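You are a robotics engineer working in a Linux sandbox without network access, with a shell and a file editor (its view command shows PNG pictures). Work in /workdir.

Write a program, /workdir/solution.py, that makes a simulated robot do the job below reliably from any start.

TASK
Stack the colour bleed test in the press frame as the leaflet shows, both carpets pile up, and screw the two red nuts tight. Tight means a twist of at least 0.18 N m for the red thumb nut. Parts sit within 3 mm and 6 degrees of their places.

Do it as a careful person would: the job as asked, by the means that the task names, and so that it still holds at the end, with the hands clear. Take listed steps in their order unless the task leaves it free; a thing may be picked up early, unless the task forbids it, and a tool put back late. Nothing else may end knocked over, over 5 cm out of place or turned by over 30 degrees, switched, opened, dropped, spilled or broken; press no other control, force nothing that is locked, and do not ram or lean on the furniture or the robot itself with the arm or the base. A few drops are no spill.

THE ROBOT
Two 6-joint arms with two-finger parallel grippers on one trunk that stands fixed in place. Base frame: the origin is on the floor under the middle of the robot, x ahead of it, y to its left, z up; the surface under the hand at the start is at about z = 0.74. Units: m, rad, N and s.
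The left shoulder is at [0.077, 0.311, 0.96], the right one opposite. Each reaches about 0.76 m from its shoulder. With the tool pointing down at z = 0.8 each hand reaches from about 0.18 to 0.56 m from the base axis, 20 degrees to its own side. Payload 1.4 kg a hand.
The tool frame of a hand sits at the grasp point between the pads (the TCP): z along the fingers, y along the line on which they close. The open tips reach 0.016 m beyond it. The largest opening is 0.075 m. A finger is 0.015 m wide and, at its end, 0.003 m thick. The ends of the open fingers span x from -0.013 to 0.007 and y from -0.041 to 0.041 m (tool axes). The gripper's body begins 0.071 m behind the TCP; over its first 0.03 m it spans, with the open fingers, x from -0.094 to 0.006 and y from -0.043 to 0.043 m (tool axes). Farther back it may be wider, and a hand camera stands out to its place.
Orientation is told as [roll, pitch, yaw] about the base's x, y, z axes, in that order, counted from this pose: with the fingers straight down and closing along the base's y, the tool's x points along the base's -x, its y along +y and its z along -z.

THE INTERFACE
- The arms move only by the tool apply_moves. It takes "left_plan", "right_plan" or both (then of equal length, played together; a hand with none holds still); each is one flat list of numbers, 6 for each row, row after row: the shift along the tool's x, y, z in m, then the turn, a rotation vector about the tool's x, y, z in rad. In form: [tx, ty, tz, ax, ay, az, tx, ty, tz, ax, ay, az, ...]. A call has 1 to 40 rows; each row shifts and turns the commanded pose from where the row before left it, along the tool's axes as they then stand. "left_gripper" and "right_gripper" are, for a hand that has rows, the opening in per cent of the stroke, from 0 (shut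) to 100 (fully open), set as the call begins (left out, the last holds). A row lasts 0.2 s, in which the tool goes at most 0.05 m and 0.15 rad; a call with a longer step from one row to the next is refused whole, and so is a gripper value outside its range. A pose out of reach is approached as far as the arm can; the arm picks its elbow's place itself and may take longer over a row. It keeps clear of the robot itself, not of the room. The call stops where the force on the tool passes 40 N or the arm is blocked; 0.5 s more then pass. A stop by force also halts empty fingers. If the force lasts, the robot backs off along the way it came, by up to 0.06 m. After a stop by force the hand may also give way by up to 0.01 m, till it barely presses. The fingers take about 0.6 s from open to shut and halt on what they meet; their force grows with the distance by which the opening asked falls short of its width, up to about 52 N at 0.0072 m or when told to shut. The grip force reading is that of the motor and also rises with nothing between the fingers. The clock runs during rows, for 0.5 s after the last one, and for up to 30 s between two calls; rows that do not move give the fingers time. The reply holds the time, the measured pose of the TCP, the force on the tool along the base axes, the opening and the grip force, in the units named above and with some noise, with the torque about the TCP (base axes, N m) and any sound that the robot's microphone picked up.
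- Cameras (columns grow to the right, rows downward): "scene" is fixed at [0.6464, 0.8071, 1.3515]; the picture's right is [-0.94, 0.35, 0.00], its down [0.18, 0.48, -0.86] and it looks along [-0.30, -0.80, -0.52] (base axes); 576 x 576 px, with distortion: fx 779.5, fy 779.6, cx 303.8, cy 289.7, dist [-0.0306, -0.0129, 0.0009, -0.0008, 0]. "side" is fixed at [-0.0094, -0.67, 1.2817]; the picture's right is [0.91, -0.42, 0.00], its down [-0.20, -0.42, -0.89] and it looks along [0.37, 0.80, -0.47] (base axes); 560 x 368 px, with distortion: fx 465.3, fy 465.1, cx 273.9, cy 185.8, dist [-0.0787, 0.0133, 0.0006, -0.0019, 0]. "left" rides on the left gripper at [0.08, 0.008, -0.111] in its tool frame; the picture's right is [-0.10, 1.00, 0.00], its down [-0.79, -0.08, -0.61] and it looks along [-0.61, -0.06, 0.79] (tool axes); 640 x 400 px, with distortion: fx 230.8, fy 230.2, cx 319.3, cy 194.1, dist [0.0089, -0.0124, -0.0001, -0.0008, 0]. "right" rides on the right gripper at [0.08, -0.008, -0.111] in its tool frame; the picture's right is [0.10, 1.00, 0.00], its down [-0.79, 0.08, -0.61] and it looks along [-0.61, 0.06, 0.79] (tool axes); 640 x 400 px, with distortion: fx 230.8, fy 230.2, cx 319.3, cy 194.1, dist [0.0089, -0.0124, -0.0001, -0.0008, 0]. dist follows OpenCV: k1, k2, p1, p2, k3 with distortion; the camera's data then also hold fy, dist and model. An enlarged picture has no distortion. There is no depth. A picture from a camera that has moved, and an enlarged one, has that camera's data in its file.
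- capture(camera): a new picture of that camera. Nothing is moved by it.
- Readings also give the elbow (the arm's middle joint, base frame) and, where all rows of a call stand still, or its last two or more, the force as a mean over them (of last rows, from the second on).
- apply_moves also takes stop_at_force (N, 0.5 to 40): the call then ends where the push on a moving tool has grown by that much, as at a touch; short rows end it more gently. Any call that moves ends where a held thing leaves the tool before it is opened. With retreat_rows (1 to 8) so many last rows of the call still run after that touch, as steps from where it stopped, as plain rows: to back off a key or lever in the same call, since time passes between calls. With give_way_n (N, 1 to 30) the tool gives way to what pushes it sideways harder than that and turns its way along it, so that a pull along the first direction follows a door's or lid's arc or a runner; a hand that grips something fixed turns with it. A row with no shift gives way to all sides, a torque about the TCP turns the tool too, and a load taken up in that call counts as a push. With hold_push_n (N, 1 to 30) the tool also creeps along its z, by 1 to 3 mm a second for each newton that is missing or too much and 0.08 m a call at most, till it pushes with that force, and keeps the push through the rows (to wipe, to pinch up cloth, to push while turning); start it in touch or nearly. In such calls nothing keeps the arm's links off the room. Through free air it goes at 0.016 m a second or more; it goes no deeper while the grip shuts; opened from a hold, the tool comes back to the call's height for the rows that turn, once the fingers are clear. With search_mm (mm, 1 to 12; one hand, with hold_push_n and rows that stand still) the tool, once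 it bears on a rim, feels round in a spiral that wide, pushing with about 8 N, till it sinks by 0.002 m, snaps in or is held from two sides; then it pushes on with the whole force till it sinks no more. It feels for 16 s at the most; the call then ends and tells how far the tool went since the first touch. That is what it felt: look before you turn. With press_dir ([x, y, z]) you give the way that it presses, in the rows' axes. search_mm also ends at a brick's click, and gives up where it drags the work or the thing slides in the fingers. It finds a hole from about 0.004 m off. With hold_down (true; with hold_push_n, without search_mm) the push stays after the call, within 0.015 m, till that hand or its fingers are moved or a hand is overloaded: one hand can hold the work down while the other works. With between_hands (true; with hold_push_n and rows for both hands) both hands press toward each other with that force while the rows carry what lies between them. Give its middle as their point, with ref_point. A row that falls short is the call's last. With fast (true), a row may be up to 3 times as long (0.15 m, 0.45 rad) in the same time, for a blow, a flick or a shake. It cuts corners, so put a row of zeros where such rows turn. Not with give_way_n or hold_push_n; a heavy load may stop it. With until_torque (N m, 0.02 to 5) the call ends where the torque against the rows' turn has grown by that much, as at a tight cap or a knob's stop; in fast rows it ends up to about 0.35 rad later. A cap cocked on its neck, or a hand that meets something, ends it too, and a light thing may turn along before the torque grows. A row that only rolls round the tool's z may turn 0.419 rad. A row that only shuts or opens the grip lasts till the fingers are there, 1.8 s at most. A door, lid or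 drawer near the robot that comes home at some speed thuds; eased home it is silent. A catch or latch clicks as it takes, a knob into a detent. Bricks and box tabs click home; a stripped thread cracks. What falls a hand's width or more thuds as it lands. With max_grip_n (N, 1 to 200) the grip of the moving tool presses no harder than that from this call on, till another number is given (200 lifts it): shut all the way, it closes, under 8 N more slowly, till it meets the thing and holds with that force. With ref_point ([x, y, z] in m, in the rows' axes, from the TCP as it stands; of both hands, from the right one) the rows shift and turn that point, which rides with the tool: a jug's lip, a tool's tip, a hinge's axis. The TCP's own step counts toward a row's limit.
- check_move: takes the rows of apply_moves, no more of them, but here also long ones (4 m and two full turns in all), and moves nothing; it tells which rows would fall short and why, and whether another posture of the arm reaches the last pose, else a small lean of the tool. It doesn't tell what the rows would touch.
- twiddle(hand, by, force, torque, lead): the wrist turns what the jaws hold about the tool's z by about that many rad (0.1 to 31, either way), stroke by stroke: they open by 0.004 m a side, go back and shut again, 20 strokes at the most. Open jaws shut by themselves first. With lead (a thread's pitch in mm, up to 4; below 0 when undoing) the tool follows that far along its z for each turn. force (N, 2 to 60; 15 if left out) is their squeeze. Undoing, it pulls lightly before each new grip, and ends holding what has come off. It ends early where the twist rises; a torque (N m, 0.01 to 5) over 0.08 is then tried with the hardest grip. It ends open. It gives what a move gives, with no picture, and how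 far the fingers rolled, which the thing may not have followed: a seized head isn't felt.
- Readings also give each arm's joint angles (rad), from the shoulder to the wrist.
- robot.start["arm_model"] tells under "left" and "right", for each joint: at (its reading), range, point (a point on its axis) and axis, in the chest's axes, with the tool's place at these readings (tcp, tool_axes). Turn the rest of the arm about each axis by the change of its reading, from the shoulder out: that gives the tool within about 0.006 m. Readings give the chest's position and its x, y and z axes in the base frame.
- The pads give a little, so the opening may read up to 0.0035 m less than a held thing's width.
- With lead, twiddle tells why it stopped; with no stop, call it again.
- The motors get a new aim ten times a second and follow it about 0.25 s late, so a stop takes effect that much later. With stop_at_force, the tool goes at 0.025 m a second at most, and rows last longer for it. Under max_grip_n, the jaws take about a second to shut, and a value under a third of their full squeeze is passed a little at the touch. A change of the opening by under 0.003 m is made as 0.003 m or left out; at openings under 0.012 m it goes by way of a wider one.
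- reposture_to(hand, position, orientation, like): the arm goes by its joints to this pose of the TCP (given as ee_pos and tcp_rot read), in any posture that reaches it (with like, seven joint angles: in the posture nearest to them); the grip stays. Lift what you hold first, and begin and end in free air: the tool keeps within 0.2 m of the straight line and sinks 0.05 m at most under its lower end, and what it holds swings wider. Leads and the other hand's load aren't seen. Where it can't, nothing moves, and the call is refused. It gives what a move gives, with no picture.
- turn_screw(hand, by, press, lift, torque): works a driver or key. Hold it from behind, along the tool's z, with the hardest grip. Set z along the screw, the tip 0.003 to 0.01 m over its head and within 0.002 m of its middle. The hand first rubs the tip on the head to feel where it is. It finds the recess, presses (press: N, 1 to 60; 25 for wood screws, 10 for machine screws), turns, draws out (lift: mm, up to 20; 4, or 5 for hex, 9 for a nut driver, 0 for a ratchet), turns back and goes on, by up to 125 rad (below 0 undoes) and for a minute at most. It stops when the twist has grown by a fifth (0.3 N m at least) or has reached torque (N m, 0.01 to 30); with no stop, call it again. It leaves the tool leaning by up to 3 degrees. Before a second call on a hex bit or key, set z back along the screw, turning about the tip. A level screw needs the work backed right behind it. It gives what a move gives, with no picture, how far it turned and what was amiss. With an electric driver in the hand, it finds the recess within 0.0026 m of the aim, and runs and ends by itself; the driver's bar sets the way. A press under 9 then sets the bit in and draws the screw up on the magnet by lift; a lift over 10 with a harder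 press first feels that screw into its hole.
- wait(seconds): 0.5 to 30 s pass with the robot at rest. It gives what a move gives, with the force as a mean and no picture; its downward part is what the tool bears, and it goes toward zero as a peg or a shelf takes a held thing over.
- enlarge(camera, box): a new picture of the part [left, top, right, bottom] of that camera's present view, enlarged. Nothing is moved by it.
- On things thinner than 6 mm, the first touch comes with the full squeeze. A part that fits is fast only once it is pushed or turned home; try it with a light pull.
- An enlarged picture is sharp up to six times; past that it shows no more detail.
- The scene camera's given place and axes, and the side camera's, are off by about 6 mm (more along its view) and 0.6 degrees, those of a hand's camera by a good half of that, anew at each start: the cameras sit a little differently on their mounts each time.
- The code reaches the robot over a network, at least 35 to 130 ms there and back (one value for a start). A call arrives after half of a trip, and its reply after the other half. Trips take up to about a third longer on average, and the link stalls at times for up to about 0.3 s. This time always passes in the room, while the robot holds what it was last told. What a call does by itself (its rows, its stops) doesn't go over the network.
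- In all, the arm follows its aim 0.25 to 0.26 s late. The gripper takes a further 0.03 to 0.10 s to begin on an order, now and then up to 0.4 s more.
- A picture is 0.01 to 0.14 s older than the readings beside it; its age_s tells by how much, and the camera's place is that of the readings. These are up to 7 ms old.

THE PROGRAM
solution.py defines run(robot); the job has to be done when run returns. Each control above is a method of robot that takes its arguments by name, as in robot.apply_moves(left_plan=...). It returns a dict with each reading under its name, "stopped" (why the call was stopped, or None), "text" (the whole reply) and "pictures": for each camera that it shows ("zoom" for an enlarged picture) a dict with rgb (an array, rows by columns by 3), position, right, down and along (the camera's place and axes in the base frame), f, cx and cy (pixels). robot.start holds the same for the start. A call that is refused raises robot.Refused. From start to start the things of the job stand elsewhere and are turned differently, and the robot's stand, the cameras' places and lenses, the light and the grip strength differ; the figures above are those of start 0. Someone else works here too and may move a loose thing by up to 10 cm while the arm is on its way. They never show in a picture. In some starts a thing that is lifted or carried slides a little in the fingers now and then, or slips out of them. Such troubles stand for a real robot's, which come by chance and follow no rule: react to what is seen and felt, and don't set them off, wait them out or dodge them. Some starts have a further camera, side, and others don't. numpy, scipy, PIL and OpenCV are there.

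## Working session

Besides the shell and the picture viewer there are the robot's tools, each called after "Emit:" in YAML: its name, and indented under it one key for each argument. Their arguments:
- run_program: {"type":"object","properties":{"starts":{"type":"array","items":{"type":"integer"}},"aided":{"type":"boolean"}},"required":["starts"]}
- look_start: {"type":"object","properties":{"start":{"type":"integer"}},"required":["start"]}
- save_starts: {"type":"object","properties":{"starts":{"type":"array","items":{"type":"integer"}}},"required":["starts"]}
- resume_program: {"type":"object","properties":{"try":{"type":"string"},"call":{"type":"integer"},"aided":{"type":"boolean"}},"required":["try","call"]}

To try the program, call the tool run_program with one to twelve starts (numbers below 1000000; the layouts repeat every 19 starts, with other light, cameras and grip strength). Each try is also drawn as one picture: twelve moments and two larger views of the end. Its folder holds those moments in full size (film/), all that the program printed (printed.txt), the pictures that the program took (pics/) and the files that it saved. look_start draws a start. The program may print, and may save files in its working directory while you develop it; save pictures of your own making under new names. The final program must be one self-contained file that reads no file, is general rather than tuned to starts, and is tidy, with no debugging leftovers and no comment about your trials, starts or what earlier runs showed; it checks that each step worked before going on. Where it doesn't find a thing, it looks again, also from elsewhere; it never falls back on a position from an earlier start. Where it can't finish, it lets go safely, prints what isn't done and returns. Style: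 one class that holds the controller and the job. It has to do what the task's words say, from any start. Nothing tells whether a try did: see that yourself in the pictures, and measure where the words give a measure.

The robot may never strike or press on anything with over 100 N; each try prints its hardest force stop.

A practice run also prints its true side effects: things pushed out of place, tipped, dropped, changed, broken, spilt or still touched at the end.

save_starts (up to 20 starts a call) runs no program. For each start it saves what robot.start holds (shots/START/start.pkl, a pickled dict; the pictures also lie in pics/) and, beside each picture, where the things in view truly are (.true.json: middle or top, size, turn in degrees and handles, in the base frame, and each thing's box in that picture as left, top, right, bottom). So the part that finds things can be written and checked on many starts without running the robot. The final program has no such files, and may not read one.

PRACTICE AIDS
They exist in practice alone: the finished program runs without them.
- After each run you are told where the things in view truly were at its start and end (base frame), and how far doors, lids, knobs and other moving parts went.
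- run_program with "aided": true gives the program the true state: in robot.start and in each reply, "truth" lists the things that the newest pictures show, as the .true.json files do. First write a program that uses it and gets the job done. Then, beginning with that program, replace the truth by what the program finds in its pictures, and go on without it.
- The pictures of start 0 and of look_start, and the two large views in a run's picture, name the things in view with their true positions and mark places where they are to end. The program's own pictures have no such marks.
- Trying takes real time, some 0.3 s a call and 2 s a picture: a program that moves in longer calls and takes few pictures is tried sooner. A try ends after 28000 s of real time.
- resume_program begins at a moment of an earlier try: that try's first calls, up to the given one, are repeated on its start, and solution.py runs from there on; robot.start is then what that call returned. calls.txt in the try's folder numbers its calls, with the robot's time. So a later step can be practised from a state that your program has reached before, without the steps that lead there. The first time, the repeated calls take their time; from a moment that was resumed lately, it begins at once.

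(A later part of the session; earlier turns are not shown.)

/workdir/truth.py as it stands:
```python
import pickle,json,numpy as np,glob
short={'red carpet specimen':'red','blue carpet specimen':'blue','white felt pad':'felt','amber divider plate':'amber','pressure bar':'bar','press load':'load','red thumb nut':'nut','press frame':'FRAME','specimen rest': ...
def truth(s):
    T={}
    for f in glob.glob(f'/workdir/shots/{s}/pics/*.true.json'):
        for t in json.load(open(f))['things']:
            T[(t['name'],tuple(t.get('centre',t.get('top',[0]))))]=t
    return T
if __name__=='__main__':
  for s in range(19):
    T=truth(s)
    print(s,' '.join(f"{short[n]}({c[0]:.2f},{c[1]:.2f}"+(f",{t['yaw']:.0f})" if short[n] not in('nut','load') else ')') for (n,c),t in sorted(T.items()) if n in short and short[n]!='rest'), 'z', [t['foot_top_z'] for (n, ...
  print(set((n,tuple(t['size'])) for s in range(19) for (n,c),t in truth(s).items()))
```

```bash
cd /workdir && cat job_a.py
```

```text
# --------------------------------------------------------------------------------------------- job

TABLE = 0.74
REST_TOP = 0.012
JOINT_STIFFNESS = np.array([80.0, 80, 80, 40, 20, 20])
ARM_ERRORS = np.r_[[0] * 12, [0, 0.001, 0, 0.015, 0.025, 0], [0.002, 0.001, 0, 0, 0.001, 0], [0] * 9, [0, -0.008, 0]]
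ARM_DOUBT = np.r_[[0.03, 0.02, 0.025, 0.04, 0.03, 0.05], [0.007] * 6, [0, 0.002, 0.004, 0.015, 0.015, 0.005],
                  [0.001] * 6, [0.001] * 3, [0.006] * 3, [0.002] * 3, [0.007, 0.007, 0]]
FRAME_DOUBT = np.array([0.05, 0.05, 0.002, 0, 0, 0.2])
FRAME_VIEWS = [(0, 0, 0, 0.17), (40, 15, 0, 0.16), (20, 25, 0.7, 0.18), (-10, 10, -0.8, 0.18), (-45, -10, 0, 0.14),
               (-45, 35, 0, 0.16), (-90, 5, 0.6, 0.17), (-90, 30, 0, 0.17), (-90, 15, 0, 0.13)]
TABLE_VIEWS = [(0.42, 0.20, 0.96, 0, 10), (0.37, 0.02, 0.95, -70, 15), (0.33, 0.24, 0.95, -90, 5), (0.30, 0.18, 0.94, 0, -8)]


def kind(name, shape, colour, latitude, top, probes, **more):
    return SimpleNamespace(name=name, shape=shape, colour=np.array([colour, latitude]), top=top, probes=probes,
                           hover=points_of(shape)[:, 2].max() + 0.03, **more)


PAD = dict(probes=oblong_probes(0.022, 0.05), width=0.044, grip_foot=-0.001, grip_force=14, mass=0.0, symmetry=2,
           grip_yaws=np.radians([90, 270]), grip_shifts=np.arange(-3, 4) * 0.008, feet=(REST_TOP, 0))
ROUND = dict(grip_yaws=np.arange(24) * np.pi / 12, grip_shifts=np.zeros(1), feet=(0,))
FRAME = kind('press frame', frame_shape(), (-0.3, -0.06, 0.16), (1.1, 0.07, 0.055), 0.014, oblong_probes(0.042, 0.09))
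LEAFLET = kind('leaflet', [solid([(x, y, z) for x, z in ((0, 0), (0.193, 0.265), (0.193, 0)) for y in (-0.6, 0.6)], PLAIN,
                                 spacing=0.05)], (0.25, -0.06, 0.12), (0.4, 0.07, 0.05), 0.0,
               (np.array([(x, y) for x in (0.003, 0.009) for y in np.linspace(-0.18, 0.18, 13)]),
                np.array([[(-0.005, y) for y in np.linspace(-0.18, 0.18, 13)]]), np.radians(np.arange(-24, 25, 1.5))))
RED_CARPET = kind('red carpet', carpet_shape(RED), (-0.8, 0.55, 0.16), (0.45, 0.2, 0.09), 0.01, **PAD)
BLUE_CARPET = kind('blue carpet', carpet_shape(BLUE), (-0.7, -0.17, 0.53), (0.5, 0.12, 0.16), 0.01, **PAD)
FELT_PAD = kind('white felt', felt_shape(), (0.3, -0.06, 0.125), (0.3, 0.07, 0.045), 0.006, **PAD)
AMBER_PLATE = kind('amber plate', plate_shape(), (-0.12, 0.17, -0.85), (0.45, 0.15, 0.3), 0.006, **PAD)
BAR = kind('pressure bar', bar_shape(), (0.15, -0.07, 0.17), (0.45, 0.07, 0.06), BAR_THICKNESS, oblong_probes(0.022, 0.088),
           width=0.01, grip_foot=BAR_THICKNESS + 0.003, grip_force=40, mass=0.17, symmetry=2, **ROUND)
LOAD = kind('press load', load_shape(), (-0.95, -0.06, 0.16), (0.4, 0.09, 0.1), 0.04, ring_probes(0.018, 0.034),
            width=0.05, grip_foot=0.012, grip_force=200, mass=0.65, symmetry=24, **ROUND)
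NUT = kind('thumb nut', nut_shape(), (-0.4, 0.78, 0.04), (0.45, 0.28, 0.1), 0.02, ring_probes(0.009, 0.021),
           width=0.028, grip_foot=0.004, grip_force=20, mass=0.0, symmetry=24, **ROUND)
PARTS = [RED_CARPET, FELT_PAD, AMBER_PLATE, BLUE_CARPET, FELT_PAD, BAR, LOAD, NUT, NUT]
RAILS = [block((-0.04, 0.04), (end * 0.03, end * 0.04), (0, REST_TOP), PLAIN, spacing=0.01) for end in (1, -1)]


class Trouble(Exception):
    """A step did not work out."""


class BleedTestJob:
    def __init__(self, robot):
        self.robot, self.reading = robot, robot.start
        self.hands = [self.new_hand('left', 1), self.new_hand('right', -1)]
        self.frame = self.frame_guess = None
        self.things = [SimpleNamespace(kind=part, shape=part.shape, pose=None, seat=None) for part in PARTS]
        self.table = ([block((0, 1), (-1, 1), (TABLE - 0.2, TABLE), PLAIN, spacing=1)], np.eye(4))
        self.trunk = ([block((-0.1, 0.175), (-0.41, 0.41), (0.805, 0.873), HAND, spacing=0.01)], np.eye(4))
        self.furniture = []

    def new_hand(self, name, side):
        start = self.robot.start
        hand = SimpleNamespace(
            name=name, side=side, arm=arm_chain(start['arm_model'][name], start['chest position'], side),
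            errors=ARM_ERRORS, sightings=[], ways=np.zeros(6), payload=0.0, held=None, grip=None, opening=OPENING)
        hand.command = hand.goal = self.read_pose(hand)
        hand.joints = joints_for(hand.arm, hand.command)
        hand.mount = hand.stated_mount = inverse(hand.command) @ camera_pose(start['pictures'][name])
        return hand

    # ----------------------------------------------------------------------------- the arms' true poses

    def read_pose(self, hand):
        axes = Rotation.from_euler('xyz', self.reading[hand.name + '_tcp_rot']).as_matrix() @ POINTING_DOWN
        return pose(self.reading[hand.name + '_ee_pos'], axes)

    def note_pose(self, hand, read):
        """Takes over a pose read from the motors, and tells how far the tool has moved."""
        before, hand.joints = hand.joints, joints_for(hand.arm, read)
        hand.ways = np.clip(hand.ways + (hand.joints - before) / 0.002, -1, 1)
        return np.linalg.norm(read[:3, 3] - forward(hand.arm, before)[0][:3, 3])

    def tool(self, hand, joints=None):
        """Where the tool truly is at these joint readings, or at the present ones."""
        return corrected(hand.arm, hand.errors, hand.joints if joints is None else joints, hand.ways, hand.payload)

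    def aim(self, hand, tool):
        """The joint readings that put the tool truly at this pose."""
        joints = wanted = backward(hand.arm, tool)
        for _ in range(4):
            joints = joints + wanted - backward(hand.arm, self.tool(hand, joints))
        return joints

    def calibrate(self):
        """Fits both arms' errors and the frame's pose to all sightings of the frame."""
        doubt, count = np.r_[FRAME_DOUBT, ARM_DOUBT, ARM_DOUBT], len(ARM_DOUBT)
        expected = np.r_[np.zeros(6), ARM_ERRORS, ARM_ERRORS]

        def misfits(errors):
            frames = pose(self.frame_guess[:3, 3] + errors[:, :3], rotation(errors[:, 3:6]) @ self.frame_guess[:3, :3])
            parts = []
            for i, hand in enumerate(self.hands):
                if hand.sightings:
                    joints, ways, seen, whitening = map(np.array, zip(*hand.sightings))
                    own = errors[:, None, 6 + i * count:6 + (i + 1) * count]
                    found = corrected(hand.arm, own, joints, ways, 0.0) @ hand.mount @ seen
                    parts.append((whitening @ offset(found, frames[:, None])[..., None])[..., 0])
            return np.concatenate(parts, 1)

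        scaled = np.r_[offset(self.frame, self.frame_guess), self.hands[0].errors, self.hands[1].errors]
        scaled = (scaled - expected) / np.maximum(doubt, 1e-9)
        for round_ in range(4):
            values = misfits(expected + (scaled + 1e-3 * np.eye(len(doubt) + 1, len(doubt), -1)) * doubt)
            trust = 1 / np.sqrt(1 + (round_ > 1) * (values[0] ** 2).sum(1, keepdims=True) / 25)
            slopes = ((values[1:] - values[0]) * trust).reshape(len(doubt), -1) / 1e-3
            scaled -= np.linalg.solve(slopes @ slopes.T + np.eye(len(doubt)), slopes @ (values[0] * trust).ravel() + scaled)
        frame_step, self.hands[0].errors, self.hands[1].errors = np.split(expected + scaled * doubt, [6, 6 + count])
        self.frame = nudged(self.frame_guess, frame_step)

    # ------------------------------------------------------------------------------------------ moving

    def note(self, hand, reading):
        self.reading, hand.opening = reading, reading[hand.name + '_gripper_width']
        return self.note_pose(hand, self.read_pose(hand))

    def send(self, hand, commands, opening=None, **options):
        """Leads the commanded pose through these poses. Tells whether the call ran to its end."""
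        steps = inverse(np.concatenate([hand.command[None], commands[:-1]])) @ commands
        options[hand.name + '_plan'] = np.c_[steps[:, :3, 3], rotation_vector(steps[:, :3, :3])].ravel().tolist()
        if opening is not None:
            options[hand.name + '_gripper'] = float(np.clip(100 * opening / OPENING, 0, 100))
        self.note(hand, self.robot.apply_moves(**options))
        finished = not self.reading['stopped'] and 'out of reach' not in self.reading['text']
        hand.command = commands[-1] if finished else self.read_pose(hand)
        return finished

    def squeeze(self, hand, opening, **options):
        self.send(hand, hand.command[None], opening, **options)

    def follow(self, hand, path, speed=0.03, **options):
        """Moves through a list of joint readings, allowing for the sag under the payload."""
        path = np.atleast_2d(path)
        sag = (gravity_torques(hand.arm, path, hand.payload) - gravity_torques(hand.arm, path, 0.0)) / JOINT_STIFFNESS
        knots = np.vstack([joints_for(hand.arm, hand.command), path - sag])
        commands = forward(hand.arm, paced(hand.arm, knots, speed))[0]
        hand.goal = self.tool(hand, path[-1])
        return all(self.send(hand, rows, **options) for rows in np.array_split(commands, 1 + len(commands) // 40))

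    def step(self, hand, goal, gain=0.7, speed=0.01, **options):
        """Moves straight to a near goal, making up for a share of the lag behind the last goal."""
        change = offset(goal, hand.goal) + gain * offset(hand.goal, self.tool(hand))
        joints = joints_for(hand.arm, hand.command)
        end = joints + self.aim(hand, nudged(self.tool(hand), change)) - hand.joints
        hand.goal = goal
        return self.send(hand, forward(hand.arm, paced(hand.arm, np.array([joints, end]), speed))[0], **options)

    def wiggle(self, hand, radius):
        """Circles about the commanded pose with a slight twist, so that what the hand holds can slip home."""
        angles = np.arange(1, 25) * np.pi / 6
        swell = radius * np.minimum(1, 2 * np.sin(angles / 4))
        circle = np.c_[np.cos(angles), np.sin(angles), np.zeros((24, 3)), 3 * np.sin(1.5 * angles)] * swell[:, None]
        self.send(hand, np.array([nudged(hand.command, point) for point in circle]))

    # ------------------------------------------------------------------------------------------ seeing

    def snap(self, hand, points=None):
        """A picture from the hand's camera at rest, enlarged on some points if they are given."""
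        for _ in range(4):
            if self.note(hand, self.robot.wait(seconds=0.5)) < 0.0008:
                break
        if points is None:
            picture = self.robot.capture(camera=hand.name)['pictures'][hand.name]
        else:
            lens = self.robot.start['pictures'][hand.name]
            local = carry(inverse(self.tool(hand) @ hand.mount), points)
            spots = local[:, :2] / np.maximum(local[:, 2:], 0.02) * lens['f'] + [lens['cx'], lens['cy']]
            size = np.array(lens['rgb'].shape[1::-1])
            low, high = np.clip(spots.min(0) - 8, 0, size), np.clip(spots.max(0) + 8, 0, size)
            half = size * max(((high - low) / size).max(), 0.4) / 2
            middle = np.clip((low + high) / 2, half, size - half)
            box = np.r_[middle - half, middle + half].round().astype(int).tolist()
            picture = self.robot.enlarge(camera=hand.name, box=box)['pictures']['zoom']
        self.note_pose(hand, camera_pose(picture) @ inverse(hand.stated_mount))
        return prepared(picture, self.tool(hand) @ hand.mount)

    def close_up(self, hand, shape, place, margin):
        return self.snap(hand, carry(place, box_around(points_of(shape), margin)))

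    def overview(self, hand):
        """A whole picture, ready to be searched for things."""
        view = self.snap(hand)
        view.blinds = [(hand_shape(hand.opening, 0.004), self.tool(hand)), self.trunk]
        tints, seen = top_view(view, TABLE)
        bare = seen & (abs(GRID[..., 0] - 0.39) < 0.11) & (abs(GRID[..., 1]) < 0.33)
        view.table = np.median(tints[bare if bare.sum() > 500 else seen], 0)
        return view

    def place_of(self, thing):
        for hand in self.hands:
            if hand.held is thing:
                return self.tool(hand) @ hand.grip
        return thing.pose if thing.seat is None else self.frame @ thing.seat

    def parts(self, without=None):
        """Shapes and poses of the frame and of all parts whose places are known."""
        listed = [(FRAME, FRAME.shape, self.frame)] + [(t, t.shape, self.place_of(t)) for t in self.things]
        return [(shape, place) for item, shape, place in listed if item is not without and place is not None]

    def blinds(self, hand, without):
        """All that can hide a thing from the hand's camera."""
        return self.parts(without) + [self.trunk, (hand_shape(hand.opening, 0.0015), self.tool(hand))]

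    def sight_fingers(self, hand):
        """Where the fingers lie from where the camera's mount puts them, in tool axes."""
        shape = finger_shape(hand.opening, DARK, spacing=0.0015, above=-0.04)
        view = self.snap(hand, carry(self.tool(hand), box_around(np.vstack([part.edges[:, :3] for part in shape]), 0.004)))
        found = fit(view, shape, self.tool(hand), [], spread([0.003] * 3, [0.003] * 3))
        return (inverse(self.tool(hand)) @ found.pose)[:3, 3]

    # ------------------------------------------------------------------------------------- first looks

    def park(self, hand):
        self.follow(hand, self.aim(hand, hand_pose((0.24, 0.40 * hand.side, 0.98), 0.3 * hand.side)))

    def station(self, hand, place, yaw, tilt, sight=(0, 0, 0)):
        """Goes where a line of sight from the tool meets a place, leaning over further if the reach needs it."""
        for more in range(0, 31, 5):
            turned = hand_pose(place, np.radians(yaw) * hand.side, np.radians(tilt + more))
            away = turned[:3, :3] @ [sight[0], sight[1] * hand.side, 1]
            joints = self.aim(hand, pose(away * sight[2] / away[2]) @ turned)
            if within_reach(hand.arm, joints):
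                return self.follow(hand, joints)
        return False

    def tour(self, hand):
        """Yields views of the table from several places."""
        for x, y, z, yaw, tilt in TABLE_VIEWS:
            if self.station(hand, (x, y * hand.side, z), yaw, tilt):
                yield self.overview(hand)

    def find_frame(self, hand):
        for view in self.tour(hand):
            fits = [fit(view, FRAME.shape, place, view.blinds, spread([0.012] * 3, [0.04, 0.04, 0.08]))
                    for _, place in candidates([view], FRAME, TABLE)]
            best = max(fits, key=lambda found: found.score, default=None)
            if best and best.score > 0.7:
                return best.pose
        raise Trouble(f'the {hand.name} camera did not find the press frame')

    def learn_arm(self, hand):
        """Looks at the frame from several sides, to calibrate the arm and its camera."""
        fingers, expected = [], self.find_frame(hand)
        if self.frame is None:
            self.frame = self.frame_guess = levelled(expected, TABLE)
        if abs(offset(expected, self.frame)[5]) > np.pi / 2:
            expected = expected @ turn(2, np.pi)
        for yaw, tilt, aside, height in FRAME_VIEWS:
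            if not self.station(hand, [*expected[:2, 3], TABLE], yaw, tilt, (0.3, aside, height)):
                continue
            wide = 1 / (1 + len(hand.sightings)) ** 0.6
            view = self.close_up(hand, FRAME.shape, expected, 0.02 * wide)
            found = fit(view, FRAME.shape, expected, self.blinds(hand, FRAME), spread([0.012 * wide] * 3, [0.04 * wide] * 3))
            if found.score > 0.7:
                covariance = np.linalg.inv(found.information + np.eye(6)) + np.diag([0.0003 ** 2] * 3 + [0.002 ** 2] * 3)
                hand.sightings.append((hand.joints, hand.ways, inverse(view.camera) @ found.pose,
                                       np.linalg.inv(np.linalg.cholesky(covariance))))
                self.calibrate()
                expected = self.frame
            if len(fingers) < 3:
                fingers.append(self.sight_fingers(hand))
        if len(hand.sightings) < 4:
            raise Trouble(f'the {hand.name} camera could not make out the press frame')
        hand.mount = pose(-np.median(fingers, 0)) @ hand.mount
        self.calibrate()

    def survey(self):
        """Calibrates the arms, and notes where the parts, their rests and the leaflet stand."""
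        views = []
        for hand in self.hands:
            self.park(hand)
        for hand in self.hands:
            self.learn_arm(hand)
            views += self.tour(hand)
            self.park(hand)
        self.furniture = [(LEAFLET.shape, place) for _, place in candidates(views, LEAFLET, TABLE, 1)]
        for thing in self.things:
            thing.pose = next(iter(self.likely_places(thing, views, thing.kind.feet[:1])), None)
            if thing.pose is not None and thing.kind.feet[0] == REST_TOP:
                self.furniture.append((RAILS, raised(thing.pose, -REST_TOP)))

    def likely_places(self, thing, views, feet):
        """Places that look like the thing and are taken neither by another part nor by the leaflet."""
        found = sorted((item for foot in feet for item in candidates(views, thing.kind, TABLE + foot)), key=lambda item: -item[0])
        taken = self.parts(thing) + [item for item in self.furniture if item[0] is not RAILS]
        return [place for _, place in found
                if all(distance(shape, carry(inverse(other), raised(place, 0.003)[None, :3, 3])) > 0.005 for shape, other in taken)]
```

```bash
cd /workdir && cat job_b.py job_c.py
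```

```text
    # ---------------------------------------------------------------------------------------- planning

    def obstacles(self, without=None):
        return self.parts(without) + self.furniture + [self.table, self.trunk]

    def strain(self, hand, tools, opening, thing, heights):
        """How awkward each tool pose is for reach and for room; infinite where it cannot be taken."""
        flat = tools.reshape(-1, 4, 4)
        joints = self.aim(hand, np.stack([raised(flat, height) for height in heights]))
        able = within_reach(hand.arm, joints, 0.03).all(0)
        slack = np.minimum(joints - hand.arm.limits[:, 0], hand.arm.limits[:, 1] - joints).min(-1)
        slack = np.minimum(slack, joints[..., 2] - 0.42).min(0)
        shape, scene, gaps = hand_shape(opening), self.obstacles(thing), np.zeros(len(flat))
        if able.any():
            gaps[able] = np.minimum(clearance(shape[:4], raised(flat[able], 0.01), scene), clearance(shape[4:], flat[able], scene))
        cost = 0.06 / np.clip(slack, 0.01, 0.4) + 0.006 / np.clip(gaps, 0.001, 0.015)
        return np.where(able & (gaps > 0.001), cost, np.inf).reshape(tools.shape[:-2])

    def plan(self, thing, target, entry):
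        """The easiest hand and grasp that take a thing from its place to the target, or None."""
        part, plans = thing.kind, []
        yaws, tilts, shifts = np.meshgrid(part.grip_yaws, np.radians(np.arange(-20, 46, 5)), part.grip_shifts, indexing='ij')
        tips = np.maximum(0.006 * np.sin(tilts), -0.004 * np.sin(tilts))
        grasps = turn(2, yaws) @ hand_pose(np.stack([shifts, 0 * shifts, part.grip_foot + tips], -1), 0.0, tilts) @ pose((-0.001, 0, -TIP))
        habit = (tilts - 0.3) ** 2 + (shifts / 0.03) ** 2
        for hand in self.hands:
            taking = habit + self.strain(hand, self.place_of(thing) @ grasps, min(part.width + 0.02, OPENING), thing, (0, part.hover))
            leaving = self.strain(hand, target @ grasps, part.width + 0.012, thing, (0, entry + 0.025))
            for k in range(part.symmetry):
                cost = taking + np.roll(leaving, -k * len(grasps) // part.symmetry, 0)
                best = np.unravel_index(cost.argmin(), cost.shape)
                plans.append(SimpleNamespace(cost=cost[best], hand=hand, grasp=grasps[best], spin=turn(2, 2 * np.pi * k / part.symmetry)))
        best = min(plans, key=lambda plan: plan.cost)
        return best if np.isfinite(best.cost) else None

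    def travel(self, hand, goal, **options):
        """Goes to a pose in free air, over the lowest arch that keeps the hand and what it holds clear."""
        other = self.hands[hand is self.hands[0]]
        if other.side * self.tool(other)[1, 3] < 0.35:
            self.park(other)
        ends, scene, routes = np.array([self.tool(hand), goal]), self.obstacles(hand.held), []
        for rise in np.arange(0, 0.17, 0.02):
            tops = raised(ends, np.maximum(0, ends[:, 2, 3].min() + rise - ends[:, 2, 3]))
            knots = np.clip(self.aim(hand, np.array([ends[0], *tops, goal])), *(hand.arm.limits + [0.02, -0.02]).T)
            tools = self.tool(hand, paced(hand.arm, knots, 0.012))
            gaps = clearance(hand_shape(hand.opening), tools, scene)
            if hand.held:
                gaps = np.minimum(gaps, clearance(hand.held.shape, tools @ hand.grip, scene))
            away = np.linalg.norm(tools[:, None, :2, 3] - ends[:, :2, 3], axis=2)
            wanted = np.minimum(0.022, (gaps[[0, -1]] - 0.003 + 0.25 * away).min(1))
            routes.append((min(0, (gaps - wanted).min()), -rise, knots))
            if routes[-1][0] == 0:
                break
        return self.follow(hand, max(routes, key=lambda route: route[:2])[2][1:], **options)

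    # ---------------------------------------------------------------------------------------- handling

    def locate(self, hand, thing, shift, turned):
        """Looks for a lying thing near its noted place, and notes its pose where it is found."""
        view = self.close_up(hand, thing.shape, thing.pose, 2 * shift)
        found = fit(view, thing.shape, thing.pose, self.blinds(hand, thing), spread([shift, shift, 0.002], [0.001, 0.001, turned]))
        if found.score > 0.6:
            thing.pose = found.pose
        return found.score > 0.6

    def sight_held(self, hand, view):
        """Measures how the held thing sits in the fingers. Its lean is kept unless it has clearly changed."""
        tool, thing = self.tool(hand), hand.held
        expected, blinds = tool @ hand.grip, self.blinds(hand, thing)
        kept, slid = (fit(view, thing.shape, expected, blinds, spread([shift, 0.0007, shift], [0.003, swing, 0.008], tool[:3, :3]))
                      for shift, swing in ((0.0005, 0.001), (0.003, 0.05)))
        found = slid if slid.score > kept.score + 0.05 else kept
        if found.score > 0.55:
            hand.grip = inverse(tool) @ found.pose
        return found.score > 0.55

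    def sight_frame(self, hand, view, shift):
        found = fit(view, FRAME.shape, self.frame, self.blinds(hand, FRAME), spread([shift] * 3, [3 * shift] * 3))
        if found.score > 0.55:
            self.frame = found.pose
        return found.score > 0.55

    def watch(self, hand, shift=0.002):
        """Measures the held thing and the frame in one picture, so that the arm's errors drop out."""
        view = self.close_up(hand, FRAME.shape, self.frame, 0.004)
        if not self.sight_held(hand, view):
            raise Trouble(f'the {hand.held.kind.name} is not seen in the fingers')
        if not self.sight_frame(hand, view, shift):
            raise Trouble('the press frame is not seen in its place')

    def pick(self, thing, plan):
        hand, part = plan.hand, thing.kind
        self.travel(hand, raised(thing.pose @ plan.grasp, part.hover), opening=part.width + 0.02)
        if not self.locate(hand, thing, 0.005, 0.06):
            raise Trouble(f'the {part.name} is not where it was')
        self.step(hand, raised(thing.pose @ plan.grasp, part.hover - 0.02))
        if not self.locate(hand, thing, 0.002, 0.02):
            raise Trouble(f'the {part.name} is not where it was')
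        goal = thing.pose @ plan.grasp
        for height in (0.01, 0.004, 0):
            self.step(hand, raised(goal, height))
        self.squeeze(hand, 0, max_grip_n=part.grip_force)
        if not -0.008 < hand.opening - part.width < 0.003:
            raise Trouble(f'the fingers did not close on the {part.name}')
        if part is FELT_PAD:
            thing.shape = felt_shape(hand.opening + 0.0004)
        hand.held, hand.grip, hand.payload = thing, inverse(self.tool(hand)) @ thing.pose, part.mass
        hand.grip[1, 3] = 0
        self.follow(hand, self.aim(hand, raised(goal, 0.03)), 0.01)
        if not self.sight_held(hand, self.close_up(hand, thing.shape, self.place_of(thing), 0.005)):
            raise Trouble(f'the {part.name} is not seen in the fingers')

    def over(self, hand, seat, height):
        """The tool's pose that has the held thing some height over its seat in the frame."""
        return self.frame @ raised(seat, height) @ inverse(hand.grip)

    def height_over(self, hand, seat):
        return (inverse(self.frame @ seat) @ self.place_of(hand.held))[2, 3]

    def enter(self, hand, seat, entry):
        """Glides down, looking on the way, until the held thing has passed the rim that lies `entry` over its seat."""
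        depth = max(entry - 0.005, -0.002)
        for _ in range(4):
            self.travel(hand, self.over(hand, seat, entry + 0.025), speed=0.02)
            self.watch(hand, 0.005)
            for height in (0.016, 0.01):
                self.step(hand, self.over(hand, seat, entry + height), 0.9)
            self.watch(hand)
            for height in (0.007, 0.004, 0.0015):
                self.step(hand, self.over(hand, seat, entry + height))
            self.step(hand, self.over(hand, seat, depth), 0.5, 0.003)
            for radius in (0.003, 0.005, None):
                if self.height_over(hand, seat) < entry - 0.002:
                    return
                if radius:
                    self.wiggle(hand, radius)
        raise Trouble(f'the {hand.held.kind.name} does not enter its place')

    def lower(self, hand, seat):
        height = self.height_over(hand, seat)
        for height in np.linspace(height, -0.001, int(max(height, 0) / 0.009) + 2)[1:]:
            self.step(hand, self.over(hand, seat, height), 0.5, 0.005)
        if self.height_over(hand, seat) > 0.003:
            self.wiggle(hand, 0.003)

    def release(self, hand, rise=0.05):
        thing = hand.held
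        thing.pose, thing.shape, hand.held, hand.payload = self.place_of(thing), thing.kind.shape, None, 0.0
        self.follow(hand, hand.joints, 0.005)
        self.squeeze(hand, thing.kind.width + 0.014)
        self.follow(hand, self.aim(hand, raised(self.tool(hand), rise)), 0.012)

    def inspect(self, hand, thing, seat):
        """Measures where a thing lies in the frame."""
        view = self.close_up(hand, FRAME.shape, self.frame, 0.004)
        self.sight_frame(hand, view, 0.003)
        found = fit(view, thing.shape, self.frame @ seat, self.blinds(hand, thing), spread([0.0015] * 3, [0.015] * 3))
        return inverse(self.frame) @ found.pose, found.score

    def look_around(self, hand, place):
        """Yields views of a place's surroundings from high above it."""
        bearing = np.arctan2(*(place - hand.arm.points[0])[1::-1])
        for yaw in (0.0, 1.3, -1.3):
            for tilt in np.radians([10, -10, 25, 40]) * (-1 if yaw == 0 else 1):
                goal = pose([*place[:2], TABLE]) @ hand_pose((0, 0, 0), bearing + yaw, tilt) @ pose((-0.03, 0, -0.19))
                if within_reach(hand.arm, self.aim(hand, goal)) and clearance(hand_shape(OPENING), goal[None], self.obstacles()) > 0.025:
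                    self.travel(hand, goal, opening=OPENING)
                    yield self.overview(hand)
                    break

    def search(self, hand, thing):
        """Finds a thing anew: first round its last place, then all over the table."""
        last, thing.pose, views = thing.pose, None, []
        for view in self.look_around(hand, last[:3, 3]):
            views.append(view)
            for place in self.likely_places(thing, views, thing.kind.feet):
                found = fit(view, thing.shape, place, self.blinds(hand, thing), spread([0.004, 0.004, 0.002], [0.001, 0.001, 0.05]))
                if found.score > 0.6:
                    thing.pose = found.pose
                    return
        raise Trouble(f'the {thing.kind.name} is nowhere to be seen')
```

```bash
cd /workdir && cat devbase.py e6.py e8.py mk.sh
```

```text
# ---- dev only
import pickle,time,traceback,sys
np.set_printoptions(precision=4,suppress=True,linewidth=220)
def say(*a): print(*a,file=open('out.txt','a'))
class Spy:
    def __init__(s,robot): s.r=robot; s.start=robot.start; s.Refused=robot.Refused; s.n=0; s.t=0; s.last=None; s.log=[]; s.truth=robot.start.get('truth')
    def __getattr__(s,name):
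        def call(**k):
            r=getattr(s.r,name)(**k); s.n+=1; s.last=r; s.t=r.get('t',s.t)
            if 'truth' in r: s.truth=r['truth']
            s.log.append((name,k,{a:b for a,b in r.items() if a not in('pictures','text')}))
            if r.get('stopped') or 'out of reach' in r['text'] or 'sound' in r['text'] or 'heard' in r['text']:
                say('  !!',s.n,name,r.get('stopped'),[l for l in r['text'].split('\n') if not l.startswith(('left_','right_','chest','t:','truth')) and 'joints allow' not in l])
            return r
        return call
_fit=fit
KINDS=[FRAME,LEAFLET]+PARTS; NAMES={id(k.shape):k.name for k in KINDS}
def fit(view,*a,**k):
    m=_fit(view,*a,**k)
    if hasattr(view,'n'):
        if not hasattr(view,'im'): view.im=view.rgb.copy(); view.k=0
        for i,u in enumerate(m.line.spots):
            cv2.circle(view.im,tuple((u*16).astype(int)),10,(0,255,0) if hasattr(m.line,'support') and m.line.support[i]>.5 else (255,0,255),-1,cv2.LINE_AA,4)
        say('    fit',view.n,NAMES.get(id(a[0]),'?'),'%.2f'%m.score,len(m.line.spots),(offset(m.pose,a[1])*1e3).round(1))
        view.k+=1; cv2.putText(view.im,'%d: %.2f'%(view.n,m.score),(3,14*view.k),0,.5,(255,255,0),1)
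        cv2.imwrite('v%04d.jpg'%view.n,view.im[:,:,::-1])
    return m
class Dev(BleedTestJob):
    def __init__(s,robot):
        super().__init__(Spy(robot)); s.views=[]
    def snap(s,hand,points=None):
        v=super().snap(hand,points); v.n=s.robot.n
        p=s.robot.last['pictures'][hand.name if points is None else 'zoom']
        s.views.append(dict(n=v.n,hand=hand.name,joints=hand.joints,ways=hand.ways,payload=hand.payload,opening=hand.opening,camera=v.camera,tool=s.tool(hand),focal=v.focal,centre=v.centre,full=points is None,truth=s.robot.last.get('truth'),tag=getattr(s,'tag',''),
            jpg=cv2.imencode('.jpg',v.rgb,[1,97])[1],drift=offset(camera_pose(p)@inverse(hand.stated_mount),s.read_pose(hand))))
        return v
    def step(s,hand,goal,*a,**k):
        r=super().step(hand,goal,*a,**k); say('    step',s.robot.n,'err',(offset(s.tool(hand),goal)*1e3).round(1),'lag',(offset(s.read_pose(hand),hand.command)*1e3).round(1)[:3],'F',s.reading[hand.name+'_force']); return r
    def squeeze(s,hand,*a,**k):
        super().squeeze(hand,*a,**k); say('    squeeze',s.robot.n,hand.opening,s.reading[hand.name+'_grasp_force'])
    def wiggle(s,hand,radius):
        a=s.tool(hand); super().wiggle(hand,radius); say('    WIGGLE',s.robot.n,radius,(offset(s.tool(hand),a)*1e3).round(1))
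    def vs_truth(s,thing,place,what=''):
        T=s.robot.truth or []; F=[t for t in T if t['name']=='press frame']; key=thing.kind.name.split()[-1 if thing.kind in(BAR,LOAD,NUT) else 0 if thing.kind is not FELT_PAD else 1]
        C=[t for t in T if key in t['name'] and 'strip' not in t['name'] and (key not in('red','blue') or 'specimen' in t['name'])]
        if F and C:
            Fp=pose([*F[0]['centre'][:2],.74])@turn(2,np.radians(F[0]['yaw']+90)); Fp=Fp if abs(offset(Fp,s.frame)[5])<1.5 else Fp@turn(2,np.pi)
            mine=inverse(s.frame)@place@pose((0,0,C[0]['size'][2]/2)); t=min(C,key=lambda t:np.linalg.norm(carry(inverse(Fp),np.array([t['centre']]))[0]-mine[:3,3])); c=carry(inverse(Fp),np.array([t['centre']]))[0]
            say('    TRUTH',what,thing.kind.name,'true',(c*1e3).round(1),t['yaw'],t['tilt'],'mine-true',((mine[:3,3]-c)*1e3).round(1),'yaw %.1f tilt %.1f'%((np.degrees(heading(mine))+90)%180-180,np.degrees(lean(mine))))
    def watch(s,hand,*a,**k):
        super().watch(hand,*a,**k); s.vs_truth(hand.held,s.place_of(hand.held))
    def dump(s,name='state'):
        pickle.dump(dict({k:v for k,v in s.__dict__.items() if k not in('robot','views')},n=s.robot.n,start={k:v for k,v in s.robot.start.items()}),open(name+'.pkl','wb'))
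    def finish_log(s):
        pickle.dump(s.views,open('views.pkl','wb')); pickle.dump(s.robot.log,open('log.pkl','wb'))
    def restore(s,path):
        d=pickle.load(open(path,'rb')); s.robot.n=d.pop('n'); s.robot.start=d.pop('start'); s.__dict__.update(d)
        for t,k in zip(s.things,PARTS): t.kind=k; t.shape=t.shape if any(h.held is t for h in s.hands) else k.shape
        s.furniture=[(RAILS if len(a)==2 else LEAFLET.shape,b) for a,b in s.furniture]
    @classmethod
    def resumed(cls,robot,path):
        s=cls.__new__(cls); s.robot=Spy(robot); s.views=[]; s.restore(path); return s
def guarded(job,body):
    t=time.time()
    try: body(job)
    except BaseException as e:
        say(traceback.format_exc()); print('EXC',repr(e)[:200])
    say('real',round(time.time()-t),'cpu',round(time.process_time()),'sim',job.robot.t,'calls',job.robot.n); job.finish_log()
def body(s):
    s.survey(); s.dump('survey'); say('survey done',s.robot.n,s.frame[:3,3],[None if t.pose is None else t.pose[:2,3].round(3).tolist() for t in s.things])
    z=PLATE_TOP
    for i,t in enumerate(s.things[:7]):
        seat=pose((0,0,z)); entry=([GUIDE_TOP-z]*5+[STUD_TOP-z,.02])[i]
        if i==6: seat=s.things[5].seat@pose((0,0,BAR_THICKNESS))
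        p=s.plan(t,s.frame@seat,entry); h=p.hand; say('PART',i,t.kind.name,h.name,p.cost)
        s.pick(t,p); seat=seat@p.spin
        s.enter(h,seat,entry); s.lower(h,seat); say('  before release',(offset(inverse(s.frame)@s.place_of(t),seat)*1e3).round(1))
        s.release(h); t.seat,sc=s.inspect(h,t,seat); s.vs_truth(t,s.place_of(t),'end'); say('  SEAT',round(sc,2),(offset(t.seat,seat)*1e3).round(1),'call',s.robot.n); s.dump(f'p{i}')
        z+=t.kind.top
def run(robot): guarded(Dev(robot),body)
def nut_truth(s):
    s.snap(s.h); F=[t for t in s.robot.truth if t['name']=='press frame']; say('   T',[(t['centre'],t['yaw'],t['tilt']) for t in s.robot.truth if 'nut' in t['name'] and t['centre'][2]>.78],[(t['centre'],t['yaw']) for t in F])
def text(s,w): say('  ',w,s.robot.n,s.robot.t,s.reading['stopped'],'F',s.reading['right_force'],'M',s.reading['right_moment'],s.reading['right_gripper_width'],(inverse(s.frame)@s.tool(s.h))[:3,3]*1e3,'yaw %.1f'%np.degrees(heading(s.tool(s.h)@pose(axes=POINTING_DOWN))))
def body(s):
    np.set_printoptions(precision=1)
    t=s.things[8]; h=s.h=s.hands[1]; seat=pose((0,-STUD_Y,STUD_TOP))
    say(t.pose[:3,3],s.things[8].pose[:3,3])
    G=lambda:SimpleNamespace(hand=h,grasp=turn(2,-heading(t.pose))@hand_pose((0,0,.004),np.radians(60))@pose((-.001,0,-TIP)))
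    try: s.pick(t,G())
    except Trouble: s.search(h,t); say(t.pose[:3,3]); s.pick(t,G())
    seat=seat@turn(2,heading(t.pose))
    s.travel(h,s.over(h,seat,.025),speed=.02); s.watch(h,.005)
    for z in(.016,.01): s.step(h,s.over(h,seat,z),.9)
    s.watch(h)
    for z in(.007,.004,.0015,-.002,-.005): s.step(h,s.over(h,seat,z))
    seat=pose((0,-STUD_Y,0))@turn(2,heading(s.place_of(t)))
    for z in(.077,.073,.069,.066,.063): s.step(h,s.over(h,seat,z),.5); nut_truth(s)
    s.dump('down'); say('CALL',s.robot.n)
    c=carry(s.frame,np.array([[0,-STUD_Y,.069]]))[0]
    def at(yaw): return hand_pose(c,np.radians(yaw))@pose((.001,0,-TIP))
    h.held=None; t.seat=raised(seat,.07)
    for k in range(16):
        y0=60 if k==0 else 90
        s.follow(h,s.aim(h,at(np.linspace(y0,-30,9)[1:])),until_torque=.3); text(s,'turned'); stopped=s.reading['stopped']
        s.squeeze(h,.044); nut_truth(s)
        if stopped: break
        s.follow(h,s.aim(h,at(np.linspace(-30,90,9)[1:]))); text(s,'back')
        s.squeeze(h,0,max_grip_n=30)
    s.dump('tight')
def run(robot): guarded(Dev.resumed(robot,'/workdir/runs/012_start0/p6.pkl'),body)
#!/bin/bash
cd /workdir; cat core.py job_*.py devbase.py "$@" > solution.py; cat core.py job_*.py > lib.py; python -c "import solution"
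```

```bash
cd /workdir && ls runs/018* && cat runs/018_start0/out.txt | tail -60; cat runs/018_start0/printed.txt | tail; cat t18.py; cat vs.py; cat shots/0/pics/000_scene.true.json | head -c 3500
```

```text
calls.txt
down.pkl
film
film.png
log.pkl
out.txt
pics
printed.txt
solution.py
tight.pkl
v0385.jpg
v0388.jpg
v0391.jpg
v0394.jpg
v0401.jpg
v0404.jpg
v0408.jpg
views.pkl
[ 0.3 -0.1  0.7] [ 0.3 -0.1  0.7]
    fit 385 thumb nut 0.03 94 [ 2.5  0.9  0.1 -0.   0.  -0. ]
    fit 388 thumb nut 0.86 88 [-1.9 -3.3  0.8 -0.   0.   0.6]
[ 0.2 -0.2  0.7]
    fit 391 thumb nut 0.77 94 [ 0.3  0.9  1.8  0.1 -0.  -3.2]
    step 392 err [ 1.   0.6  2.2  6.9 -6.2  4.8] lag [-0.2  0.1  1.1] F [-0.7, 0.9, 0.2]
    fit 394 thumb nut 0.78 93 [-0.1  0.   0.2  0.  -0.  -0.3]
    step 395 err [ 1.  -0.2  0.8  3.2 -4.4  3.9] lag [ 0.4 -0.2  1.2] F [0.5, 0.2, 1.8]
    step 396 err [ 0.1 -0.6  0.1  1.6 -2.2  1.1] lag [-0.3 -0.2  1. ] F [0.2, 0.4, 0.3]
    step 397 err [-0.7 -0.7 -0.8 -2.9  2.8 -1.1] lag [-0.9 -0.6  0.3] F [2.8, 1.3, -2.5]
    squeeze 398 0.0264 19.8
    fit 401 thumb nut 0.72 52 [-0.  -0.4 -0.6  0.1  0.1  0. ]
    fit 401 thumb nut 0.82 52 [  0.9   1.4  -2.5  33.4 -19.6  -0.1]
    fit 404 thumb nut 0.74 52 [-0.4 -0.8 -0.8  0.1  0.1  0. ]
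    fit 404 thumb nut 0.76 52 [ 0.1  0.2 -2.5  9.1 -4.9 -0. ]
    fit 404 press frame 0.88 184 [ 0.6  0.3  0.2 -6.3 -0.4  0.3]
    TRUTH  thumb nut true [ -3. -72. 119.] 90.0 3 mine-true [-0.3 -0.7 -1. ] yaw -90.1 tilt 0.3
    step 405 err [-1.2  1.   4.4  6.2 -0.6  3.7] lag [-2.4  0.7  2.6] F [-5.3, -5.1, -1.8]
    step 406 err [ 1.3  0.6  1.3  7.  -3.1  2.9] lag [-1.   1.2  3.3] F [4.3, 3.1, 0.2]
    fit 408 thumb nut 0.78 52 [-0.  -0.  -0.3  0.  -0.  -0. ]
    fit 408 thumb nut 0.78 52 [ 0.4  1.  -1.9  6.8 -3.8 -0. ]
    fit 408 press frame 0.86 200 [ 0.2 -0.5 -0.1 -0.5 -1.8  0.5]
    TRUTH  thumb nut true [  1. -71. 108.] 90.0 3 mine-true [-0.  -0.6 -1.3] yaw -90.2 tilt 0.3
    step 409 err [ 0.7 -0.1 -0.4  4.   0.5 -0.8] lag [-1.6  1.4  2.2] F [2.8, 2.0, 0.1]
    step 410 err [ 2.  -1.2  1.2 -2.2 -5.2 -0.3] lag [-0.3  0.8  3.5] F [0.1, 0.0, 1.1]
    step 411 err [ 0.5 -1.2 -0.6 -3.3 -2.5 -1.5] lag [-0.8  0.4  2.5] F [0.6, -0.1, 0.9]
    step 412 err [-0.3 -0.1  0.5  1.1  2.4  0.5] lag [-0.6 -0.1  3.1] F [-3.0, -2.9, -0.8]
    step 413 err [ 0.1 -0.3  0.2 -2.1  2.4 -0.1] lag [-0.5 -0.2  3.3] F [-1.8, -1.0, -0.7]
    step 414 err [  0.4  -0.1  -0.9   2.8   0.9 -12.3] lag [ 0.3 -0.6  2.4] F [5.1, 4.6, -0.7]
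   T [([0.385, -0.047, 0.825], 91.0, 3)] [([0.385, 0.025, 0.783], -90.0)]
    step 418 err [ 0.3 -0.2  0.6  0.5  1.8 -2.2] lag [-0.8  0.1  2.4] F [-3.8, -2.6, 0.4]
   T [([0.386, -0.047, 0.825], 91.0, 3)] [([0.385, 0.025, 0.783], -90.0)]
    step 421 err [ 0.2  0.4  0.8  1.   3.5 -0.3] lag [-0.7  0.7  2.9] F [6.9, 4.6, 0.9]
   T [([0.385, -0.047, 0.82], 90.0, 0)] [([0.385, 0.025, 0.783], -90.0)]
    step 424 err [-0.2  0.   2.3  0.9  2.3 -0.2] lag [-0.9  0.4  5.2] F [-2.3, -1.7, 2.4]
   T [([0.385, -0.047, 0.82], 89.0, 0)] [([0.385, 0.025, 0.783], -90.0)]
    step 427 err [0.2 0.3 5.4 1.9 1.6 2.3] lag [-0.6  0.6  9.2] F [0.2, 0.8, 5.2]
   T [([0.385, -0.047, 0.82], 89.0, 0)] [([0.385, 0.025, 0.783], -90.0)]
CALL 429
   turned 430 601.9 None F [1.4, 0.7, 1.4] M [-0.08, 0.03, 0.05] 0.0256 [ -1.2 -70.7  90.3] yaw -28.8
    squeeze 431 0.0444 0.1
   T [([0.385, -0.047, 0.82], -7.0, 0)] [([0.385, 0.025, 0.783], -90.0)]
   back 434 609.0 None F [2.0, 3.1, 1.0] M [-0.04, 0.02, -0.04] 0.0444 [  1.3 -76.6  83.2] yaw 89.4
    squeeze 435 0.0272 30.3
   turned 436 615.7 None F [5.0, 3.6, -0.3] M [-0.16, 0.16, 0.06] 0.0272 [ -4.  -68.7  83.7] yaw -29.2
    squeeze 437 0.044 0.0
   T [([0.385, -0.047, 0.819], -126.0, 0)] [([0.385, 0.025, 0.783], -90.0)]
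   back 440 622.4 None F [0.6, -0.1, -0.7] M [0.03, -0.03, -0.04] 0.044 [ -0.1 -77.1  82.7] yaw 89.5
    squeeze 441 0.0264 30.3
  !! 442 apply_moves stopped in row 7 (right hand): the torque grew by the amount asked; the commanded pose is now the measured one ['stopped in row 7 (right hand): the torque grew by the amount asked; the commanded pose is now the measured one']
   turned 442 626.0 stopped in row 7 (right hand): the torque grew by the amount asked; the commanded pose is now the measured one F [0.4, -0.1, 1.4] M [0.04, -0.19, 0.03] 0.026 [ -4.1 -75.   83.9] yaw 63.9
    squeeze 443 0.0436 0.0
   T [([0.383, -0.046, 0.819], -146.0, 0)] [([0.384, 0.026, 0.783], -91.0)]
real 122 cpu 3 sim 628.1 calls 445
from dv import *
import truth
K=dict(red=RED_CARPET,blue=BLUE_CARPET,felt=FELT_PAD,amber=AMBER_PLATE,bar=BAR,load=LOAD,nut=NUT)
def world(s):
    st=pickle.load(open(f'shots/{s}/start.pkl','rb')); j=BleedTestJob(SimpleNamespace(start=st))
    c=[c for n,c in truth.truth(s) if n=='press frame'][0]; j.frame=pose([c[0],c[1],TABLE]); T=true_things(s,j.frame)
    j.furniture=[(LEAFLET.shape,p) for n,p in T if n=='leaflet']
    for t in j.things:
        for i,(n,p) in enumerate(T):
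            if K.get(n) is t.kind: t.pose=p; T.pop(i); break
        if t.pose is not None and t.kind.feet[0]: j.furniture.append((RAILS,raised(t.pose,-REST_TOP)))
    return j
if __name__=='__main__':
  for s in map(int,sys.argv[1:]):
    j=world(s); z=PLATE_TOP; out=[]; t0=time.time()
    for i,t in enumerate(j.things):
        seat=pose((0,0,z)) if i<7 else pose((0,STUD_Y*(15-2*i),STUD_TOP-.002)); entry=[GUIDE_TOP-z]*5+[STUD_TOP-z,.02,0,0]
        if t.pose is None: out.append('?')
        else:
            p=j.plan(t,j.frame@seat,entry[i])
            if p is None: out.append(t.kind.name[-4:]+':NONE')
            else:
                g=t.pose@p.grasp; out.append('%s:%s %.1f y%d t%d'%(t.kind.name[-4:],p.hand.name[0],p.cost,np.degrees(np.arctan2(-g[1,0],-g[0,0])),np.degrees(np.arcsin(-g[2,0]))))
        t.seat=seat if i<7 else pose((0,STUD_Y*(15-2*i),.06)); z+=t.kind.top*(i<6)
    print(s,' | '.join(out),round(time.time()-t0))
import sys
from dv import *
run=sys.argv[1]; ns=[int(a) for a in sys.argv[2:] if a.isdigit()]; opt=dict(a.split('=') for a in sys.argv[2:] if '=' in a)
V={d['n']:d for d in views(run)} if opt.get('raw') else None
import os
if os.path.exists('view/a.png'): os.remove('view/a.png')
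sheet([label(cv2.imdecode(V[n]['jpg'],1),n) if V else cv2.imread(f'{run}/v{n:04d}.jpg')[:,:,::-1] for n in ns],cols=int(opt.get('c',2)),scale=float(opt.get('s',1)))
{"time_s": 0.0, "things": [{"name": "red carpet specimen", "centre": [0.31, 0.208, 0.757], "size": [0.1, 0.044, 0.01], "yaw": -81.0, "tilt": 0, "foot_top_z": [0.752, 0.762], "box": [344, 397, 425, 465]}, {"name": "white felt pad", "centre": [0.385, 0.217, 0.755], "size": [0.1, 0.044, 0.006], "yaw": -80.0, "tilt": 0, "foot_top_z": [0.752, 0.758], "box": [287, 417, 367, 488]}, {"name": "amber divider plate", "centre": [0.418, -0.179, 0.755], "size": [0.1, 0.044, 0.006], "yaw": -95.0, "tilt": 0, "foot_top_z": [0.752, 0.758], "box": [188, 265, 228, 304]}, {"name": "blue carpet specimen", "centre": [0.343, -0.175, 0.757], "size": [0.1, 0.044, 0.01], "yaw": -91.0, "tilt": 0, "foot_top_z": [0.752, 0.762], "box": [233, 257, 280, 297]}, {"name": "white felt pad", "centre": [0.459, 0.227, 0.755], "size": [0.1, 0.044, 0.006], "yaw": -85.0, "tilt": 0, "foot_top_z": [0.752, 0.758], "box": [229, 437, 303, 512]}, {"name": "pressure bar", "centre": [0.217, 0.152, 0.754], "size": [0.176, 0.044, 0.028], "yaw": -86.0, "tilt": 0, "foot_top_z": [0.74, 0.768], "box": [380, 346, 487, 442]}, {"name": "press load", "centre": [0.219, -0.186, 0.771], "size": [0.05, 0.05, 0.062], "yaw": -147.0, "tilt": 0, "foot_top_z": [0.74, 0.802], "box": [312, 231, 344, 277]}, {"name": "red thumb nut", "centre": [0.473, 0.011, 0.75], "size": [0.028, 0.028, 0.02], "yaw": 32.0, "tilt": 0, "foot_top_z": [0.74, 0.76], "box": [191, 352, 214, 376]}, {"name": "red thumb nut", "centre": [0.258, -0.101, 0.75], "size": [0.028, 0.028, 0.02], "yaw": 90.0, "tilt": 0, "foot_top_z": [0.74, 0.76], "box": [316, 284, 335, 303]}, {"name": "specimen rest", "centre": [0.38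, -0.177, 0.746], "size": [0.078, 0.131, 0.012], "yaw": -93.0, "tilt": 0, "foot_top_z": [0.74, 0.752], "box": [184, 265, 281, 309]}, {"name": "blue tube plug", "centre": [0.226, 0.453, 0.747], "size": [0.015, 0.015, 0.048], "yaw": 1.0, "tilt": 90, "foot_top_z": [0.739, 0.756], "box": [557, 557, 593, 596]}, {"name": "blue tube plug", "centre": [0.306, 0.453, 0.747], "size": [0.015, 0.015, 0.048], "yaw": 1.0, "tilt": 90, "foot_top_z": [0.739, 0.756], "box": [486, 582, 507, 597]}, {"name": "press frame", "centre": [0.385, 0.025, 0.783], "size": [0.18, 0.084, 0.086], "yaw": -90.0, "tilt": 0, "foot_top_z": [0.74, 0.826], "box": [222, 281, 326, 410]}, {"name": "green tube plug", "centre": [0.266, 0.633, 0.747], "size": [0.015, 0.015, 0.048], "yaw": 1.0, "tilt": 90, "foot_top_z": [0.739, 0.756]}, {"name": "green tube plug", "centre": [0.186, 0.633, 0.747], "size": [0.015, 0.015, 0.048], "yaw": 1.0, "tilt": 90, "foot_top_z": [0.739, 0.756]}, {"name": "yellow tube plug", "centre": [0.346, 0.633, 0.747], "size": [0.015, 0.015, 0.048], "yaw": 1.0, "tilt": 90, "foot_top_z": [0.739, 0.756]}]}
```

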